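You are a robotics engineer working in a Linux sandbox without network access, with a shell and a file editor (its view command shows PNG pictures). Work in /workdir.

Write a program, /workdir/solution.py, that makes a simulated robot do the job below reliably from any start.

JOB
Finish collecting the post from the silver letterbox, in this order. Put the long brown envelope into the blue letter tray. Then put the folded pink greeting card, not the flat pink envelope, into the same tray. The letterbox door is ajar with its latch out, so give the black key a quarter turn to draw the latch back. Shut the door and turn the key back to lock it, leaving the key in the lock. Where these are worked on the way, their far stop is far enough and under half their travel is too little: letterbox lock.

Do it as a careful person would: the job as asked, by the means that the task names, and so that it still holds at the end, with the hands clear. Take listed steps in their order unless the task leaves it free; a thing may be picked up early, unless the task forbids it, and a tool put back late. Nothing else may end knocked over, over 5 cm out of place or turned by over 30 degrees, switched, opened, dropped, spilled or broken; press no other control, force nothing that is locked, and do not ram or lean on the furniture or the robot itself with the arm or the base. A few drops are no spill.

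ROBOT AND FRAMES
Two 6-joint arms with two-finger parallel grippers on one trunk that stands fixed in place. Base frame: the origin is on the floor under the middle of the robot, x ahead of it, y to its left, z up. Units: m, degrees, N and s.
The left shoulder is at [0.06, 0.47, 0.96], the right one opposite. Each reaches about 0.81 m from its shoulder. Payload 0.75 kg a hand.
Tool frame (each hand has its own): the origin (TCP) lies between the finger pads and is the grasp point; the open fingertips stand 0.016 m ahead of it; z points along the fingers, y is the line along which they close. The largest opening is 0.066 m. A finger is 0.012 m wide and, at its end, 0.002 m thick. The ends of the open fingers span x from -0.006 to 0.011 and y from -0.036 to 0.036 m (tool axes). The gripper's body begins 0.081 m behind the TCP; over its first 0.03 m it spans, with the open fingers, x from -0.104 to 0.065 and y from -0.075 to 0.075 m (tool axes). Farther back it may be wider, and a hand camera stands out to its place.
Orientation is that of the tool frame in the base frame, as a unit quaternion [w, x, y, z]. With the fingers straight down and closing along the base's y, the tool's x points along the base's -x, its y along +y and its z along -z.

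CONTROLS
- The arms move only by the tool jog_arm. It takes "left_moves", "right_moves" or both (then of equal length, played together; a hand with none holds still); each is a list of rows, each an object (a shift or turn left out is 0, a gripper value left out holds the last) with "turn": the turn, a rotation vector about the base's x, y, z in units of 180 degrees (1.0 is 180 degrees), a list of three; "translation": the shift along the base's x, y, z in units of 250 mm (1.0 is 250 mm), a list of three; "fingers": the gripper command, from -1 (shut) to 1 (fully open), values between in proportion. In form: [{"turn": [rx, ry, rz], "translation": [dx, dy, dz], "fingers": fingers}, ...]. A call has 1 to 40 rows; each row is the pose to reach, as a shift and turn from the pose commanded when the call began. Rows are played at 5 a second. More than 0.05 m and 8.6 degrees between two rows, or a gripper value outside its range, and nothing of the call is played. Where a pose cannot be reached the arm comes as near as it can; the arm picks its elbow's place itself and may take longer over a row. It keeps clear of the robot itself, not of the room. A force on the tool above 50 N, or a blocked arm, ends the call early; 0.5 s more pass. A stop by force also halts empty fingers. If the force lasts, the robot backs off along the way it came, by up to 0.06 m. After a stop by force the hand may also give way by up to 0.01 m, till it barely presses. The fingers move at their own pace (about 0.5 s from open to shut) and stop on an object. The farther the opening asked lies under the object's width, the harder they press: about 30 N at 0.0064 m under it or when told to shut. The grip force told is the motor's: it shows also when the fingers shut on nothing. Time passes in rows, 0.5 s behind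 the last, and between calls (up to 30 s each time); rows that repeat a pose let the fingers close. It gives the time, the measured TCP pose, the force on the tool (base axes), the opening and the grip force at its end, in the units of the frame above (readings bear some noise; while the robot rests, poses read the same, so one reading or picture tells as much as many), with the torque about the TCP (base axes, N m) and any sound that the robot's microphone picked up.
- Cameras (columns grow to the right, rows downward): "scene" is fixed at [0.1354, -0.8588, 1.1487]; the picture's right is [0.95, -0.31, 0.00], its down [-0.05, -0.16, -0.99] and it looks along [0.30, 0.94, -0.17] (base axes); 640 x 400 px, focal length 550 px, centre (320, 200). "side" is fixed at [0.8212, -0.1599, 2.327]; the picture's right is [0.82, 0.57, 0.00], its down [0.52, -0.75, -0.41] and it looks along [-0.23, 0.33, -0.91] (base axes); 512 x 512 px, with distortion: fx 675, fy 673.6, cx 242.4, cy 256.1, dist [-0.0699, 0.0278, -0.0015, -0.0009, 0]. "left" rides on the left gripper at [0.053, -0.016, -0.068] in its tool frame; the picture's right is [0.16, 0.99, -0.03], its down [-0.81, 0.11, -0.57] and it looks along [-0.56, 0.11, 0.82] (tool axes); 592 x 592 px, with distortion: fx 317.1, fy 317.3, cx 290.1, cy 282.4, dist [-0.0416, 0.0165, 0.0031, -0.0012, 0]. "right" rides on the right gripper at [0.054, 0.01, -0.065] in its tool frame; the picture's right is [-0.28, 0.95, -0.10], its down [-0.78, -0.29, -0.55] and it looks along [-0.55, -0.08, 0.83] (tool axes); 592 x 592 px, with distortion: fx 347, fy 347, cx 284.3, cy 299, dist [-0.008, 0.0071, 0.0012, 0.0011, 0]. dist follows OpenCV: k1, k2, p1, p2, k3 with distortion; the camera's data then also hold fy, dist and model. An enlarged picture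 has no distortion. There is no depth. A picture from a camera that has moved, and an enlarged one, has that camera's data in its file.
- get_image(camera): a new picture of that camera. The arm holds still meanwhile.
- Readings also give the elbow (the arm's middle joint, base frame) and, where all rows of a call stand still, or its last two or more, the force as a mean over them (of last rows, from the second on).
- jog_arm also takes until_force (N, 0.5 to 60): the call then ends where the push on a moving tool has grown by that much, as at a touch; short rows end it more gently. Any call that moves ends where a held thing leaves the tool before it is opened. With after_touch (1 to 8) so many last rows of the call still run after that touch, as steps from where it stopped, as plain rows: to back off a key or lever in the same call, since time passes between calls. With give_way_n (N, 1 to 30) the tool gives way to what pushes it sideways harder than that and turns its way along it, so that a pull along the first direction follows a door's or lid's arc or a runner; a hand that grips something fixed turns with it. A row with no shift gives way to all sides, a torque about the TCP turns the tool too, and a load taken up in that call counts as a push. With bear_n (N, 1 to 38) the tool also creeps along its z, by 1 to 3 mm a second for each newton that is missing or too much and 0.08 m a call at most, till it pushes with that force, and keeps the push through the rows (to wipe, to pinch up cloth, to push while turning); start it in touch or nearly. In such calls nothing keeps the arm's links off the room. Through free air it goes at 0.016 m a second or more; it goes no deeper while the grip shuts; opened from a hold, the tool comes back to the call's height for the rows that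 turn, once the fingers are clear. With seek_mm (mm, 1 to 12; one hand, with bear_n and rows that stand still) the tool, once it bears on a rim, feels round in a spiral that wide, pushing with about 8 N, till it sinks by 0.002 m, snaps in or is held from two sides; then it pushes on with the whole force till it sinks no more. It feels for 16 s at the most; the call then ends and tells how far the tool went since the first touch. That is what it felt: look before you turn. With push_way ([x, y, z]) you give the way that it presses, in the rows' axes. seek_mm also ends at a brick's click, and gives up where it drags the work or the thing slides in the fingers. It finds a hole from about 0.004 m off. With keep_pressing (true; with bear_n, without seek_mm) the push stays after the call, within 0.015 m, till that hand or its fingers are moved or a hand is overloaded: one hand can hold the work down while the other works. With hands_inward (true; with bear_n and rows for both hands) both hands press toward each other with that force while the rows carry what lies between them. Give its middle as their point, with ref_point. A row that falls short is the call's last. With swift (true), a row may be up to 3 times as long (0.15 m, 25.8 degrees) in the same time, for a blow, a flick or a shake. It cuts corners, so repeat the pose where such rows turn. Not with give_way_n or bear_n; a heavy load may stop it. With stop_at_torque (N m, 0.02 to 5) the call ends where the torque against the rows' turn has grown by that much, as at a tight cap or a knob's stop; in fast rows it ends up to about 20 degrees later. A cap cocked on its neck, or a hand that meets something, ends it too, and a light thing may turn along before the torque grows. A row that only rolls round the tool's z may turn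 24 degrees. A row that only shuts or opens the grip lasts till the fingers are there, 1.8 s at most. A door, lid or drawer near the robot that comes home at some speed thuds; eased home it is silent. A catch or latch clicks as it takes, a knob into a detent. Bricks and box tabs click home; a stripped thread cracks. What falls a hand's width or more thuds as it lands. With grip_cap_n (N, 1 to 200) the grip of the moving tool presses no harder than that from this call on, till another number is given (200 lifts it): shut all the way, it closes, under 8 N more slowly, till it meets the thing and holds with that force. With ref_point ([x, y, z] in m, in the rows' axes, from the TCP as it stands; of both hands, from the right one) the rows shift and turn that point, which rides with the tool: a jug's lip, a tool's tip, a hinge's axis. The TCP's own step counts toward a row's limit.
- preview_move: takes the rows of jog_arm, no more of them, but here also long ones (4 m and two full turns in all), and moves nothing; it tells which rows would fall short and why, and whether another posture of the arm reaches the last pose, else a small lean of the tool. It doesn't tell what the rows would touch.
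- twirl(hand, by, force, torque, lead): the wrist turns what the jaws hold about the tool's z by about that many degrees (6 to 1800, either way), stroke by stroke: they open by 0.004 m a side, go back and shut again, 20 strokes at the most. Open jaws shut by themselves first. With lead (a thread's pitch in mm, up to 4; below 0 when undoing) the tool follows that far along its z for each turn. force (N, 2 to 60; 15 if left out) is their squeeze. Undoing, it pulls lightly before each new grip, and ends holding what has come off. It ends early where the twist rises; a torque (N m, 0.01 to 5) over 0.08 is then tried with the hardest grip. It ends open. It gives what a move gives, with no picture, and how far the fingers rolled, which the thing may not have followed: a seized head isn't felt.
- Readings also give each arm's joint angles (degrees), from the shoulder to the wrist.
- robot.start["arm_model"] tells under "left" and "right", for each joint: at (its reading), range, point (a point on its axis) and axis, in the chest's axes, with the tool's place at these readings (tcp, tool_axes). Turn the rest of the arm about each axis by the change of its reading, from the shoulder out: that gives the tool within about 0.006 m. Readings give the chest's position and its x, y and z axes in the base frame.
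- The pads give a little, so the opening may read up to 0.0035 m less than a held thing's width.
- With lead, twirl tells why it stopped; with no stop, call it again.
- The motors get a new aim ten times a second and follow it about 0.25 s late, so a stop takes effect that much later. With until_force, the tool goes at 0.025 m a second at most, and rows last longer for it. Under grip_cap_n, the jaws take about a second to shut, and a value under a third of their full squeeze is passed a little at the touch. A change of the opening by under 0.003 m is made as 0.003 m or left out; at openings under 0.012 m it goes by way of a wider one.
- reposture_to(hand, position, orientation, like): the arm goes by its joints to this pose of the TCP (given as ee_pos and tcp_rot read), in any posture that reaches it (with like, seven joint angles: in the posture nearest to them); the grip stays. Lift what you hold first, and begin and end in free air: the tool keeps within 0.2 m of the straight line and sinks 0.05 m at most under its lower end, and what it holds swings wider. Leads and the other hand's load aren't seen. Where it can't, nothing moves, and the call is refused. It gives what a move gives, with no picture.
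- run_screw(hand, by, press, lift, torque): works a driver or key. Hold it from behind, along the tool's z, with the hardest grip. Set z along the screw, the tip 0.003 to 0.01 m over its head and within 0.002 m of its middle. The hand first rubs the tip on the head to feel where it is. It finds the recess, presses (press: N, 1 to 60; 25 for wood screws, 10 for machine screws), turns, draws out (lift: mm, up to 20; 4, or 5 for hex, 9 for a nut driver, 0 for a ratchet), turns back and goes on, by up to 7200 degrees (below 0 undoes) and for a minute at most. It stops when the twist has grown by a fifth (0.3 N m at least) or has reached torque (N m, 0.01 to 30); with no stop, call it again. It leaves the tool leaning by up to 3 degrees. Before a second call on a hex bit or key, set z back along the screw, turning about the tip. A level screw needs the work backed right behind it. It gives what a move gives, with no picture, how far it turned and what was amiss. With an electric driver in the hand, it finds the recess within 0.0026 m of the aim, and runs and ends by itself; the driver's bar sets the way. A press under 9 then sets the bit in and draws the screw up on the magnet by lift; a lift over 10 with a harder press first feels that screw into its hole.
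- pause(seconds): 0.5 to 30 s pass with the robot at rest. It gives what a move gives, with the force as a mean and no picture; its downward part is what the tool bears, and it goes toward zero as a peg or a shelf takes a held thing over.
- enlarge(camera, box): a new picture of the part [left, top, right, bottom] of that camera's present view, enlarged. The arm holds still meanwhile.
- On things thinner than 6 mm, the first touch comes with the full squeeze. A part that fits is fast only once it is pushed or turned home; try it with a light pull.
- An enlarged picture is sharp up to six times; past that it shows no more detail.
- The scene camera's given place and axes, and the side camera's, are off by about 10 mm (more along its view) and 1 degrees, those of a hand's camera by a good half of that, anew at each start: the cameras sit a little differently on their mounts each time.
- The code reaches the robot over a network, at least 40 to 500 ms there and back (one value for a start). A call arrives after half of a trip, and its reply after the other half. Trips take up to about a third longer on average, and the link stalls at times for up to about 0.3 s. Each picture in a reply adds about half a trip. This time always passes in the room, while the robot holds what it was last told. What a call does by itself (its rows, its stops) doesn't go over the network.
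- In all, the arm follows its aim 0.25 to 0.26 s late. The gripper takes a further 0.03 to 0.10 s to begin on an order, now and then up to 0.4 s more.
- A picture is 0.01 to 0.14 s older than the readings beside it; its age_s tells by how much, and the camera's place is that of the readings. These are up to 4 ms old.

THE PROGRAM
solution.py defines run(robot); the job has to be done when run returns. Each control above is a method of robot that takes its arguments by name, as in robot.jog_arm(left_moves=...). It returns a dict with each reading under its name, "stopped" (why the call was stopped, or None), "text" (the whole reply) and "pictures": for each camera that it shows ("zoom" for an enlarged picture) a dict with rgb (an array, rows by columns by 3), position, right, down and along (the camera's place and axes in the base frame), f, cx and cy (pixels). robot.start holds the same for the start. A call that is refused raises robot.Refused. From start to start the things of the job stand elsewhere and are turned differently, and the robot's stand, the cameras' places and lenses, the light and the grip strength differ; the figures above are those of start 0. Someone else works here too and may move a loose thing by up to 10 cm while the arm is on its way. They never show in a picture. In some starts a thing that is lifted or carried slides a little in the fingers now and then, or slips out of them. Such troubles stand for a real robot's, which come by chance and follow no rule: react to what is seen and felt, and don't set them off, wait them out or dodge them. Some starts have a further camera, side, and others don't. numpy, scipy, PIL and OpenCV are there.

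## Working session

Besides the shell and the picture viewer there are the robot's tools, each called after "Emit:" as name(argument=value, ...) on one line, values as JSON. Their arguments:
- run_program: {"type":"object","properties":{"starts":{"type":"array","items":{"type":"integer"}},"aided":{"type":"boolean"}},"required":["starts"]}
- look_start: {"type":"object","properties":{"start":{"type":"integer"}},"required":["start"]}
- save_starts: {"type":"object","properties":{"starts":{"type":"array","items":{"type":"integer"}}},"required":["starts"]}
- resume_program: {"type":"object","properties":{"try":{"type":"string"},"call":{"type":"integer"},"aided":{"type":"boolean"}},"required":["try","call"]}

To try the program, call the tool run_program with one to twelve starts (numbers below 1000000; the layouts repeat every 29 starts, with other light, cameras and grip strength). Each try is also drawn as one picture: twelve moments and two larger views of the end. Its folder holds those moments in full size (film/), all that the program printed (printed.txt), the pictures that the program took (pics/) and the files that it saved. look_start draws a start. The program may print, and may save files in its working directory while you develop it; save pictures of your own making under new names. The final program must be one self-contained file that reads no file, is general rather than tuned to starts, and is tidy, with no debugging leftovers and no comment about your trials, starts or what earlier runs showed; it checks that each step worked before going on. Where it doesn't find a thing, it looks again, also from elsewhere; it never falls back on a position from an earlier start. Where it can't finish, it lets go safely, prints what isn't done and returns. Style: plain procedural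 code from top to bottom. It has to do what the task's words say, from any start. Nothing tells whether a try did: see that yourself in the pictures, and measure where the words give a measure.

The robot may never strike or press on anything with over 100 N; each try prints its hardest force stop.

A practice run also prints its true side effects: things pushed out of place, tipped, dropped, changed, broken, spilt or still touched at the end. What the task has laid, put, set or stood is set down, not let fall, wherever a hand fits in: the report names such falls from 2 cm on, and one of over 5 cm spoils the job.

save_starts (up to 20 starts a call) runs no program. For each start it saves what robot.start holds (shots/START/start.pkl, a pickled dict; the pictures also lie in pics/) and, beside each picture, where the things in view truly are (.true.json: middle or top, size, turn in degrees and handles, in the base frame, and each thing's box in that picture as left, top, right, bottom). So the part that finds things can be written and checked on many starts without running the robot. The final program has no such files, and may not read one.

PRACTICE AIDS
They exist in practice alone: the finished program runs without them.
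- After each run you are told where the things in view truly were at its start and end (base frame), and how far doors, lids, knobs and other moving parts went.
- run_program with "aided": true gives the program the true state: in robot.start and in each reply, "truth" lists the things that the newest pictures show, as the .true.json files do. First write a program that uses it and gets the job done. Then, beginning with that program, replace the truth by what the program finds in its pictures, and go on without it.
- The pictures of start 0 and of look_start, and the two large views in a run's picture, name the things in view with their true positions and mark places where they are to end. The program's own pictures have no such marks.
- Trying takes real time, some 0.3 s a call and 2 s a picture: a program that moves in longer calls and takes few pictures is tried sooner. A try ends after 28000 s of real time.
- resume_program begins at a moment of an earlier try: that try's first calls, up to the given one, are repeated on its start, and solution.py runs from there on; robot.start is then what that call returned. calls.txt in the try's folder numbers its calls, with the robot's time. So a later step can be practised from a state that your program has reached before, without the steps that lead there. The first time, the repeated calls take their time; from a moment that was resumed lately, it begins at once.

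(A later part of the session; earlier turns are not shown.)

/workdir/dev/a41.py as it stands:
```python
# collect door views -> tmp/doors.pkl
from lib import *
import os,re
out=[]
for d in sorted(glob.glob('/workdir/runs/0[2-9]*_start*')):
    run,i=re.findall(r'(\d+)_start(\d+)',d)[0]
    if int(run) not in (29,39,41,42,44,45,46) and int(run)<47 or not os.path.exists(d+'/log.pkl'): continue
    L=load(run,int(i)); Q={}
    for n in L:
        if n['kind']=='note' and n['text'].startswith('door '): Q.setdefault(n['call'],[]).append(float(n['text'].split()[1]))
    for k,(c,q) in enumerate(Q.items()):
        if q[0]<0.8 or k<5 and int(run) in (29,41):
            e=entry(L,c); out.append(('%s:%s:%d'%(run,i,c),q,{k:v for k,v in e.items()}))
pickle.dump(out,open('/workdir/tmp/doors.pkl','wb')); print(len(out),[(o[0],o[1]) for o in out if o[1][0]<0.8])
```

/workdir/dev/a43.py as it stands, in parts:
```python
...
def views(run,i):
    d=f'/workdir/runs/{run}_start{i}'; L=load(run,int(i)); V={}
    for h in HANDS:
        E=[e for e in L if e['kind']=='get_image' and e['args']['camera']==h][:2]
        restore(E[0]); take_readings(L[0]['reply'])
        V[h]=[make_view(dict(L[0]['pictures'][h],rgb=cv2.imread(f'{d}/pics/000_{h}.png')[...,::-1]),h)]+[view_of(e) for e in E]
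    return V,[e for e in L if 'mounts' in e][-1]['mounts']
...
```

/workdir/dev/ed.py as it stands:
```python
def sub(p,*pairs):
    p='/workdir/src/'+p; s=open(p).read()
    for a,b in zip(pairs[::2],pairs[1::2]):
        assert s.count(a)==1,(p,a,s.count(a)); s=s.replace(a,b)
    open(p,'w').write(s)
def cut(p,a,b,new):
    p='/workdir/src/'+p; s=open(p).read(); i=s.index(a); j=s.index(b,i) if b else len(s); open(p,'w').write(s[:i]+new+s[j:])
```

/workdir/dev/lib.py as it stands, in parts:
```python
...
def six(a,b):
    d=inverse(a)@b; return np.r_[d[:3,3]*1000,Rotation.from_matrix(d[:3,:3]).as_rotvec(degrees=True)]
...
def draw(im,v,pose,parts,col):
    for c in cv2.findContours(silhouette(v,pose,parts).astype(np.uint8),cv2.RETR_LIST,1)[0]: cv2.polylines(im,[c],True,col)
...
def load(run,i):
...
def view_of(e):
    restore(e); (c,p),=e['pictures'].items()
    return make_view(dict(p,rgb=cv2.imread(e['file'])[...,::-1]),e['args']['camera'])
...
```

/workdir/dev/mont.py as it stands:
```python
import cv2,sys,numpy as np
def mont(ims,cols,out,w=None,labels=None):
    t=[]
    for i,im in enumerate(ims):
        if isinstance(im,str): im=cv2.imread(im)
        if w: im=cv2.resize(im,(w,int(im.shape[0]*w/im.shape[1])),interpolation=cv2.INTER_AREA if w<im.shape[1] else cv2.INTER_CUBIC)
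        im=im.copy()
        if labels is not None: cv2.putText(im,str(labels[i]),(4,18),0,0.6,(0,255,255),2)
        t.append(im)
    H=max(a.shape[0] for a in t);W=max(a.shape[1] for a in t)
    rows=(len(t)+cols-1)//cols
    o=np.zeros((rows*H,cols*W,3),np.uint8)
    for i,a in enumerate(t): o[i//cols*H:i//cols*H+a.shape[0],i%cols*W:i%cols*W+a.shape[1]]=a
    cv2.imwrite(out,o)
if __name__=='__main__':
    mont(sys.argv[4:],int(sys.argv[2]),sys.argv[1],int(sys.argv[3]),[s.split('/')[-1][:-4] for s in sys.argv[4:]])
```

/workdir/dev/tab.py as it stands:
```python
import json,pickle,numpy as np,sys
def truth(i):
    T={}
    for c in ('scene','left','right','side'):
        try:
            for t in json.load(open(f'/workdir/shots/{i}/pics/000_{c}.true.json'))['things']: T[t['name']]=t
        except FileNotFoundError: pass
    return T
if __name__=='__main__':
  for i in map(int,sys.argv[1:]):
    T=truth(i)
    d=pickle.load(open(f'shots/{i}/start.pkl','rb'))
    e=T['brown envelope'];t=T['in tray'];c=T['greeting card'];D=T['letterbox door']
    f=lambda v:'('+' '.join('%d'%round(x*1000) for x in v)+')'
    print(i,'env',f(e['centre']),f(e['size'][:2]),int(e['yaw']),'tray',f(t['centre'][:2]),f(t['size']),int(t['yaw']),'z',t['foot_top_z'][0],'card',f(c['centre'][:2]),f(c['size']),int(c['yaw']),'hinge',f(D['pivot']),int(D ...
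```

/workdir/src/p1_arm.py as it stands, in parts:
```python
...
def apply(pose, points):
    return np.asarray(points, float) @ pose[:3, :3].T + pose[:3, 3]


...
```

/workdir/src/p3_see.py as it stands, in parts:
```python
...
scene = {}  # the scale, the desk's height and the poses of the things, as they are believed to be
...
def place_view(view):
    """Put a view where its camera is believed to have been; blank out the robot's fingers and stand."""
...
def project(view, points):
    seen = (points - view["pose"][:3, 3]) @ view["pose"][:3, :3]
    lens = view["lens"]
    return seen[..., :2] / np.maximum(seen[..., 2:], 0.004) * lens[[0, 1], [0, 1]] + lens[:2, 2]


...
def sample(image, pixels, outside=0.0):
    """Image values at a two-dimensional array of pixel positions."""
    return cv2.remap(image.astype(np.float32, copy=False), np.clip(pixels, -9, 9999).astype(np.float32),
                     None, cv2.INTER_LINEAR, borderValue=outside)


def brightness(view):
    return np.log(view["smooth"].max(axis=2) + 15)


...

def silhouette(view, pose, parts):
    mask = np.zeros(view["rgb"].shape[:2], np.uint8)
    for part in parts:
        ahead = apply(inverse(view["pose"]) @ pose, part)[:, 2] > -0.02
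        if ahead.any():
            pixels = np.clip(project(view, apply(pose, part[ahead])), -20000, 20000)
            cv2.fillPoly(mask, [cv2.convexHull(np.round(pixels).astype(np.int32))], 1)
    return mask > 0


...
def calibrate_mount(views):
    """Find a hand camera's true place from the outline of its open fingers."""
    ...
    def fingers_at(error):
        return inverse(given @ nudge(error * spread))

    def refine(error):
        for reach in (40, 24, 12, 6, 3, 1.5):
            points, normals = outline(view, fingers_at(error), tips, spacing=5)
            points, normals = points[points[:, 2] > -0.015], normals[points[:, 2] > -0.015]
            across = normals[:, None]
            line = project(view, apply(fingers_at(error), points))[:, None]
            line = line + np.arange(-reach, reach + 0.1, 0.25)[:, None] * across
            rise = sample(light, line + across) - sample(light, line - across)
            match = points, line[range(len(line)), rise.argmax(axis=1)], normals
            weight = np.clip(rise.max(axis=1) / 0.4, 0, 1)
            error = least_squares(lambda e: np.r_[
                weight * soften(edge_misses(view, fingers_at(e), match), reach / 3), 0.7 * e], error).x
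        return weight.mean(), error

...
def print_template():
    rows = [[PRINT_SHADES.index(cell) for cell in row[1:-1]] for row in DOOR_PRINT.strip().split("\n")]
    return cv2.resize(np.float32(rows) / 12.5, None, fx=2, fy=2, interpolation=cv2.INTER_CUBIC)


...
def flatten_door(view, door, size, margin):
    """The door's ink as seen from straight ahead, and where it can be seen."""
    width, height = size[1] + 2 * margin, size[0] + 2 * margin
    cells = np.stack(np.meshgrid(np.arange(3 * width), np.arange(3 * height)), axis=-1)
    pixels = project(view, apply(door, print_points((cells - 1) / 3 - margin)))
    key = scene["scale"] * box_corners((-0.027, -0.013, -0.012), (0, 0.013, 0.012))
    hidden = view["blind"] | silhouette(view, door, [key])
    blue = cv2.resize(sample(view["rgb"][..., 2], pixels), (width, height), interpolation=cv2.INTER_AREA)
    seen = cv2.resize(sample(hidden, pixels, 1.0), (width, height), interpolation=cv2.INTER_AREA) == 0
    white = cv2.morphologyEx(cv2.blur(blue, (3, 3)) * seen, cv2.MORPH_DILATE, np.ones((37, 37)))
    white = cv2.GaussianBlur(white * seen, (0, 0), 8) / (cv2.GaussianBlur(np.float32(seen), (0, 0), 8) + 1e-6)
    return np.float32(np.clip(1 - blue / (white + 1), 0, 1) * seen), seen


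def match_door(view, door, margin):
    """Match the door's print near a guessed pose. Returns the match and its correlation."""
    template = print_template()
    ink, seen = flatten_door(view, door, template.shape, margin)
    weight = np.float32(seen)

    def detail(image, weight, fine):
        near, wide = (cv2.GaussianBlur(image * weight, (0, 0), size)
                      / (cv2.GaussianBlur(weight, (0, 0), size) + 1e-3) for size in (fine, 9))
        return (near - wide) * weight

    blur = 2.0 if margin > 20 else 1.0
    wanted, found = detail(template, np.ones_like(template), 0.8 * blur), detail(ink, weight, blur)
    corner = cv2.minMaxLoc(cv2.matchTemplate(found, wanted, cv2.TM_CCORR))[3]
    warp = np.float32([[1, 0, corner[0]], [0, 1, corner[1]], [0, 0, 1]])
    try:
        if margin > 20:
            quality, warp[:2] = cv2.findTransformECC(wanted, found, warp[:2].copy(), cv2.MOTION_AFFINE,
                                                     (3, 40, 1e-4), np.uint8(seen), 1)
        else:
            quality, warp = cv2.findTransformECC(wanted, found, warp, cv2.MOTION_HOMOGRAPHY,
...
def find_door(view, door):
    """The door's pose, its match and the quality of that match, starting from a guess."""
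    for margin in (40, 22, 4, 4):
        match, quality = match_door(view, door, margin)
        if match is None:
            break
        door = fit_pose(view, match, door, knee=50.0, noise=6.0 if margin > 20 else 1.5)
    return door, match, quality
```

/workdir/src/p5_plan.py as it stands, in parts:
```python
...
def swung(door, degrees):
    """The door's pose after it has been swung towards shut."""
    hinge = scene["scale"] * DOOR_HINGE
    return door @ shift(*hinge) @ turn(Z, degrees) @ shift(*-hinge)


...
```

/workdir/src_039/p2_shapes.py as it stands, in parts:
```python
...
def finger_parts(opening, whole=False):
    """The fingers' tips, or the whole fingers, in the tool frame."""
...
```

```bash
cd /workdir && cat > dev/a44.py <<'E'
from a43 import *
ims=[]
for a in sys.argv[1:]:
    i=a[:-1]; h={'l':'left','r':'right'}[a[-1]]; run=[d for d in sorted(glob.glob(f'/workdir/runs/0*_start{i}')) if os.path.exists(d+'/notes.txt') and 'mount' in open(d+'/notes.txt').read()][-1].split('/')[-1][:3]
    V,old=views(run,i); calibrate_mount(V[h]); v=V[h][0]; place_view(v)
    im=cv2.cvtColor(np.uint8(np.clip((np.mean([brightness(v) for v in V[h]],axis=0)-3)*95,0,255)),cv2.COLOR_GRAY2BGR); print([x['opening'] for x in V[h]])
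    draw(im,v,v['tool'],finger_parts(v['opening']),(0,0,255)); ims.append(im[130:])
mont(ims,2,'tmp/m.png',560,sys.argv[1:])
E
python3 dev/a44.py 144r 291r 292l 295r
```

```text
mount 0.83
[0.0659, 0.0659, 0.0659]
mount 0.85
[0.066, 0.066, 0.066]
mount 0.87
[0.066, 0.066, 0.066]
mount 0.87
[0.066, 0.066, 0.066]
```

View /workdir/tmp/m.png

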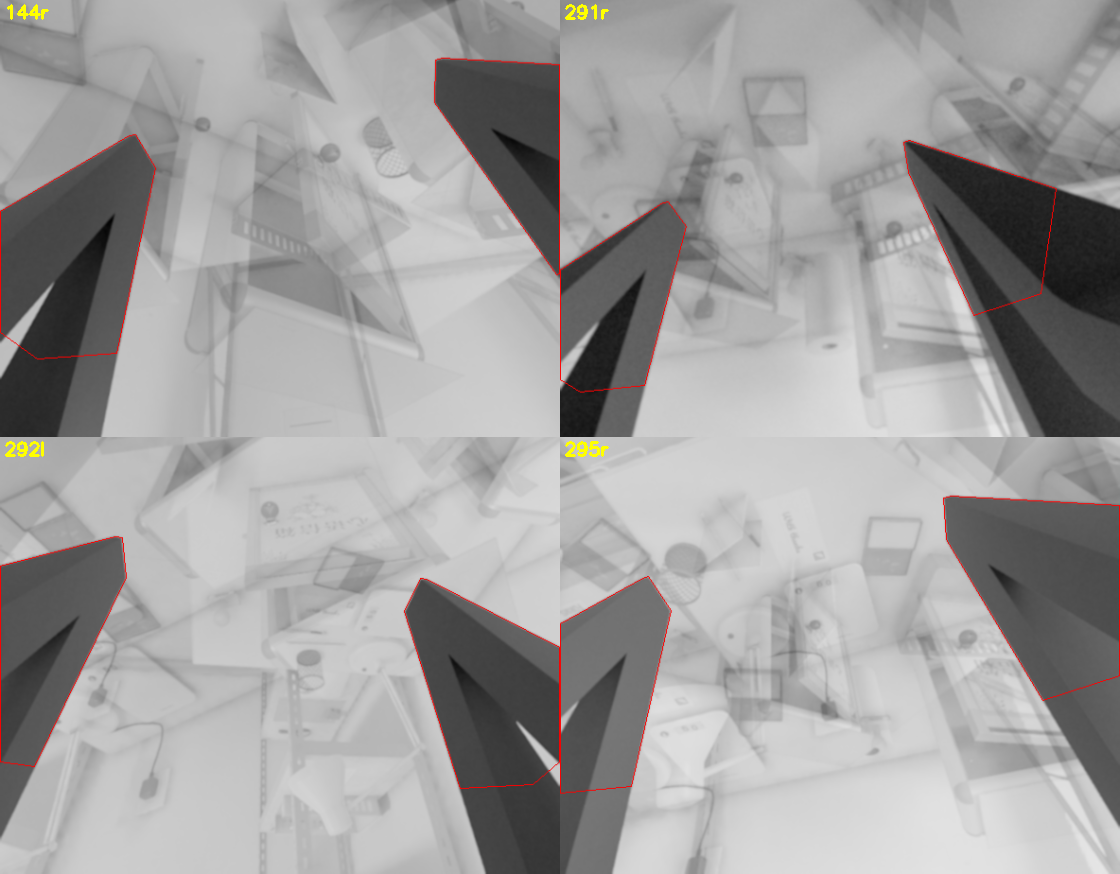

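```bash
cd /workdir && cat > dev/a45.py <<'E'
from lib import *
from multiprocessing import Pool
D=[d for d in pickle.load(open('/workdir/tmp/doors.pkl','rb')) if ':302:' not in d[0] and ':144:' not in d[0]]
def one(k):
    n,q,e=D[k]; v=view_of(e); R=[find_door(v,swung(scene['door'],s)) for s in (0,12,-12,-24)]
    b=max(R,key=lambda r:r[2]); return n,q,[round(r[2],2) for r in R],[int(np.abs(six(b[0],r[0])).max()) for r in R],b[0]
if __name__=='__main__':
    t=time.time(); O=Pool(2).map(one,range(len(D))); print(time.time()-t)
    if sys.argv[1:]: pickle.dump(O,open('/workdir/tmp/doors0.pkl','wb')); sys.exit()
    O0=pickle.load(open('/workdir/tmp/doors0.pkl','rb'))
    G=[(o,p) for o,p in zip(O,O0) if max(p[2])>=0.64]
    print('good: best q',np.percentile([max(o[2]) for o,p in G],[0,5,25,50])*100,'seeds ok',np.mean([np.array(o[3])<3 for o,p in G],axis=0)*100,'was',np.mean([np.array(p[3])<3 for o,p in G],axis=0)*100)
    print('change',np.percentile([np.abs(six(o[4],p[4])) for o,p in G],[50,95,100],axis=0).round(1).tolist())
    print('wrong seeds q',sorted([(q,d) for o,p in G for q,d in zip(o[2],o[3]) if d>=3])[-12:])
    print('failed before',[(o[0],max(o[2])) for o,p in zip(O,O0) if max(p[2])<0.64])
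E
OMP_NUM_THREADS=1 python3 dev/a45.py save && OMP_NUM_THREADS=1 python3 dev/a45.py && python3 - <<'E'
import sys; sys.path.insert(0,'dev')
from ed import *
sub('p3_see.py','''            points, normals = points[points[:, 2] > -0.015], normals[points[:, 2] > -0.015]
            across = normals[:, None]
            line = project(view, apply(fingers_at(error), points))[:, None]
            line = line + np.arange''','''            pixels = project(view, apply(fingers_at(error), points))
            useful = (points[:, 2] > -0.015) & (sample(view["border"], pixels[None], 1.0)[0] == 0)
            points, normals, across = points[useful], normals[useful], normals[useful, None]
            line = pixels[useful, None] + np.arange''',
'''    weight = np.float32(seen)

    def detail(image, weight, fine):
        near, wide = (cv2.GaussianBlur(image * weight, (0, 0), size)
                      / (cv2.GaussianBlur(weight, (0, 0), size) + 1e-3) for size in (fine, 9))
        return (near - wide) * weight

''','','detail(ink, weight, blur)','detail(ink, np.float32(seen), blur)',
'''def match_door(''','''def detail(image, weight, size):
    """An image's detail of about that size, with its contrast evened out against glare."""
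    band = blurred(image, weight, size) - blurred(image, weight, 9)
    return band * weight / np.sqrt(blurred(band**2, weight, 7) + 0.03**2)


def match_door(''','''def silhouette(''','''def blurred(image, weight, size):
    return cv2.GaussianBlur(image * weight, (0, 0), size) / (cv2.GaussianBlur(weight, (0, 0), size) + 1e-3)


def silhouette(''','white = cv2.GaussianBlur(white * seen, (0, 0), 8) / (cv2.GaussianBlur(np.float32(seen), (0, 0), 8) + 1e-6)','white = blurred(white, np.float32(seen), 8)')
E
OMP_NUM_THREADS=1 python3 dev/a45.py; OMP_NUM_THREADS=1 python3 dev/a43.py | cut -c1-200
```

```text
21.483187913894653
21.05940556526184
good: best q [64.  67.9 76.8 92.5] seeds ok [99. 89. 81. 18.] was [99. 89. 81. 18.]
change [[0.0, 0.0, 0.0, 0.0, 0.0, 0.0], [0.0, 0.0, 0.0, 0.0, 0.0, 0.0], [0.0, 0.0, 0.0, 0.0, 0.0, 0.0]]
wrong seeds q [(0.48, 154), (0.49, 60), (0.49, 99), (0.5, 45), (0.5, 72), (0.51, 20), (0.52, 19), (0.52, 20), (0.55, 79), (0.57, 11), (0.64, 7), (0.68, 3)]
failed before [('041:296:114', 0.5), ('041:296:117', 0.37), ('041:296:119', 0.33), ('042:119:85', 0.23), ('042:119:87', 0.37), ('042:119:89', 0.25), ('042:119:91', 0.38), ('042:17:130', 0.44), ('042:295:227', 0.0), ('044:17:245', 0.0), ('044:17:247', 0.0), ('044:295:138', 0.0)]
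20.229939937591553
good: best q [68. 70. 79. 92.] seeds ok [98. 93. 97. 26.] was [99. 89. 81. 18.]
change [[0.3, 0.1, 0.3, 0.1, 0.1, 0.1], [1.7, 0.9, 1.0, 0.9, 1.8, 0.7], [2.0, 2.3, 2.4, 2.2, 2.9, 2.2]]
wrong seeds q [(0.5, 76), (0.52, 57), (0.55, 14), (0.59, 6), (0.59, 6), (0.6, 28), (0.61, 79), (0.63, 17), (0.69, 8), (0.69, 8), (0.79, 3), (0.79, 3)]
failed before [('041:296:114', 0.45), ('041:296:117', 0.43), ('041:296:119', 0.32), ('042:119:85', 0.32), ('042:119:87', 0.36), ('042:119:89', 0.27), ('042:119:91', 0.34), ('042:17:130', 0.85), ('042:295:227', 0.0), ('044:17:245', 0.0), ('044:17:247', 0.0), ('044:295:138', 0.0)]
62 t 0.4198639546671221 sd [3.7 3.5 7.2 0.3 0.3 0.4] max [ 9.5 10.1 18.1  1.3  0.9  1. ]
206r:0.90 291r:0.91 0l:0.93 2l:0.94 119l:0.96 2045l:0.96 297r:0.96 17r:0.97 22l:0.97 122l:0.97 126l:0.97 291l:0.97
('1r', (np.float32(0.98),), array([-8.1, 10.1,  2.1, -0. , -0.1, -0.3]), np.float64(0.9771467099056824))
('136r', (np.float32(1.0),), array([-3.2, -0.1,  8.1, -0.4, -0.3, -0.2]), np.float64(0.9735743261810562))
('144r', (np.float32(0.98),), array([-2.5,  1.8, 16. , -0.3, -0.1, -0.5]), np.float64(9.641506598430766))
('302r', (np.float32(1.0),), array([-1.3,  6.3,  7.2, -0.1,  0.2, -0.3]), np.float64(9.18417630151717))
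```

```bash
cd /workdir && cat > dev/a42.py <<'E'
from lib import *
ims=[]
for n,q,e in pickle.load(open('/workdir/tmp/doors.pkl','rb')):
    if n not in sys.argv[1:]: continue
    v=view_of(e); door,_,q=find_door(v,scene['door']); T=print_template()
    ink,seen=flatten_door(v,door,T.shape,0); a=detail(ink,np.float32(seen),1); b=detail(T,np.ones_like(T),.8)
    im=np.uint8(np.clip(128-50*np.dstack([a,b,b]),0,255))//(2-np.uint8(seen))[...,None]
    ims+=[cv2.cvtColor(np.uint8(255-ink*255)//(2-np.uint8(seen)),cv2.COLOR_GRAY2BGR),im]; print(n,q,six(scene['door'],door))
mont(ims,6,'tmp/m.png',220,['']*len(ims))
E
python3 dev/a42.py 041:291:132 044:119:499 046:17:149 041:295:202 046:294:196 044:119:236
```

```text
041:291:132 0.7285727777944384 [-6.4  8.1 -1.5 -0.7  0.7  1.5]
041:295:202 0.6816450877874493 [-15.2   4.   -0.7  -0.6   7.4   6.3]
044:119:236 0.8095233561227085 [ 1.   5.8 -1.9  1.  -1.7 -0.2]
044:119:499 0.6849168256873926 [ 2.   1.  -1.1  1.  -1.4 -0.4]
046:17:149 0.718199150764545 [-2.9 -0.2 -2.2  1.8 -2.2 -1.1]
046:294:196 0.7730662452466478 [-7.6  3.  -2.4  1.3 -1.3 -0.9]
```

View /workdir/tmp/m.png

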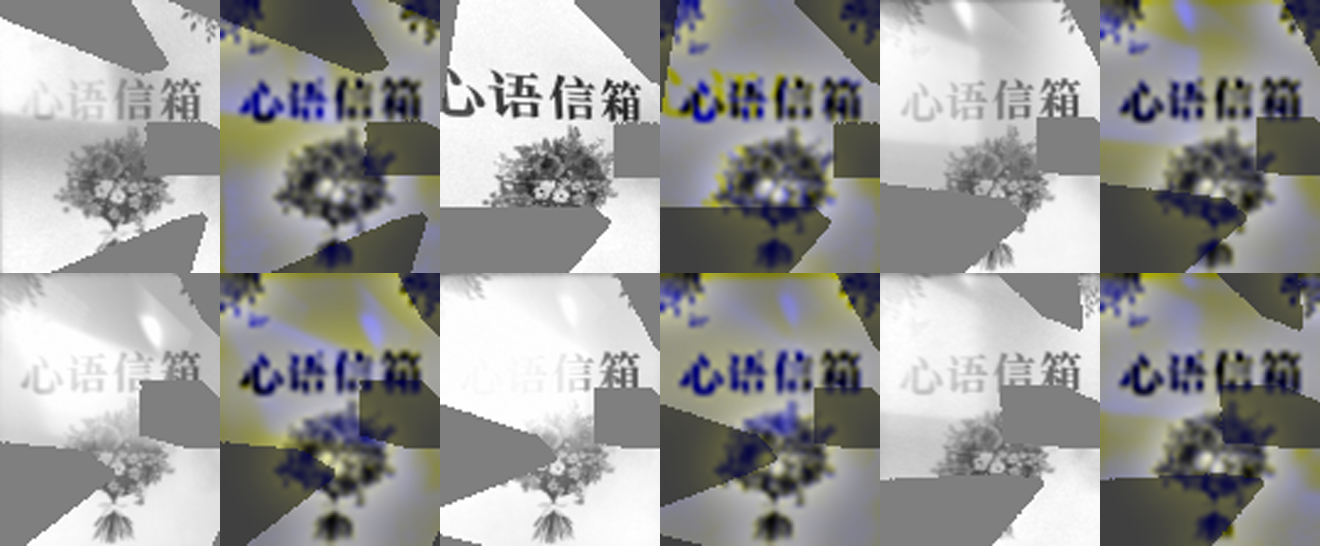

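```bash
cd /workdir && python3 - <<'E'
import sys; sys.path.insert(0,'dev')
from ed import *
sub('p3_see.py','blurred(image, weight, 9)','blurred(image, weight, 3 if size <= 1 else 8)','0.03**2','0.015**2','for margin in (40, 22, 4, 4):','for margin in (40, 22, 22, 4, 4):')
E
OMP_NUM_THREADS=1 python3 dev/a45.py;python3 dev/a42.py 041:291:132 044:119:499 046:17:149 041:295:202 046:294:196 044:119:236
```

```text
25.3895366191864
good: best q [67. 74. 81. 88.] seeds ok [99. 94. 96. 26.] was [99. 89. 81. 18.]
change [[0.5, 0.2, 0.6, 0.2, 0.5, 0.3], [1.6, 0.8, 2.4, 2.1, 2.8, 1.1], [15.1, 3.6, 2.8, 2.5, 5.1, 19.1]]
wrong seeds q [(0.24, 67), (0.25, 22), (0.28, 50), (0.3, 59), (0.34, 11), (0.35, 105), (0.38, 103), (0.41, 25), (0.53, 14), (0.56, 13), (0.68, 3), (0.69, 3)]
failed before [('041:296:114', 0.26), ('041:296:117', 0.18), ('041:296:119', 0.15), ('042:119:85', 0.15), ('042:119:87', 0.19), ('042:119:89', 0.16), ('042:119:91', 0.18), ('042:17:130', 0.84), ('042:295:227', 0.0), ('044:17:245', 0.0), ('044:17:247', 0.0), ('044:295:138', 0.0)]
041:291:132 0.8012387346450236 [-6.6  7.7 -2.  -0.3  0.1  1.7]
041:295:202 0.9278060220045421 [-1.5  6.6 -1.1  0.2  0.2 23.1]
044:119:236 0.813634838453367 [ 1.1  5.7 -0.1 -0.4  0.3  0.2]
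044:119:499 0.743695003709095 [ 1.5  0.3  0.6 -0.3  0.1 -0.3]
046:17:149 0.7149424942462282 [-1.5  0.2  0.6 -0.3  0.4  0.2]
046:294:196 0.7882839108638319 [-5.6  4.6  0.3 -0.6  0.5 -0. ]
```

```bash
cd /workdir && wc -l src/*.py && cat dev/b.sh
```

```text
  288 src/p1_arm.py
  128 src/p2_shapes.py
  307 src/p3_see.py
  132 src/p4_things.py
  316 src/p5_plan.py
  260 src/p6_post.py
  233 src/p7_lock.py
   30 src/p9_run.py
 1694 total
cd /workdir; cat src/p*.py "$@" dev/x.py > solution.py; python3 -c "import solution"
```

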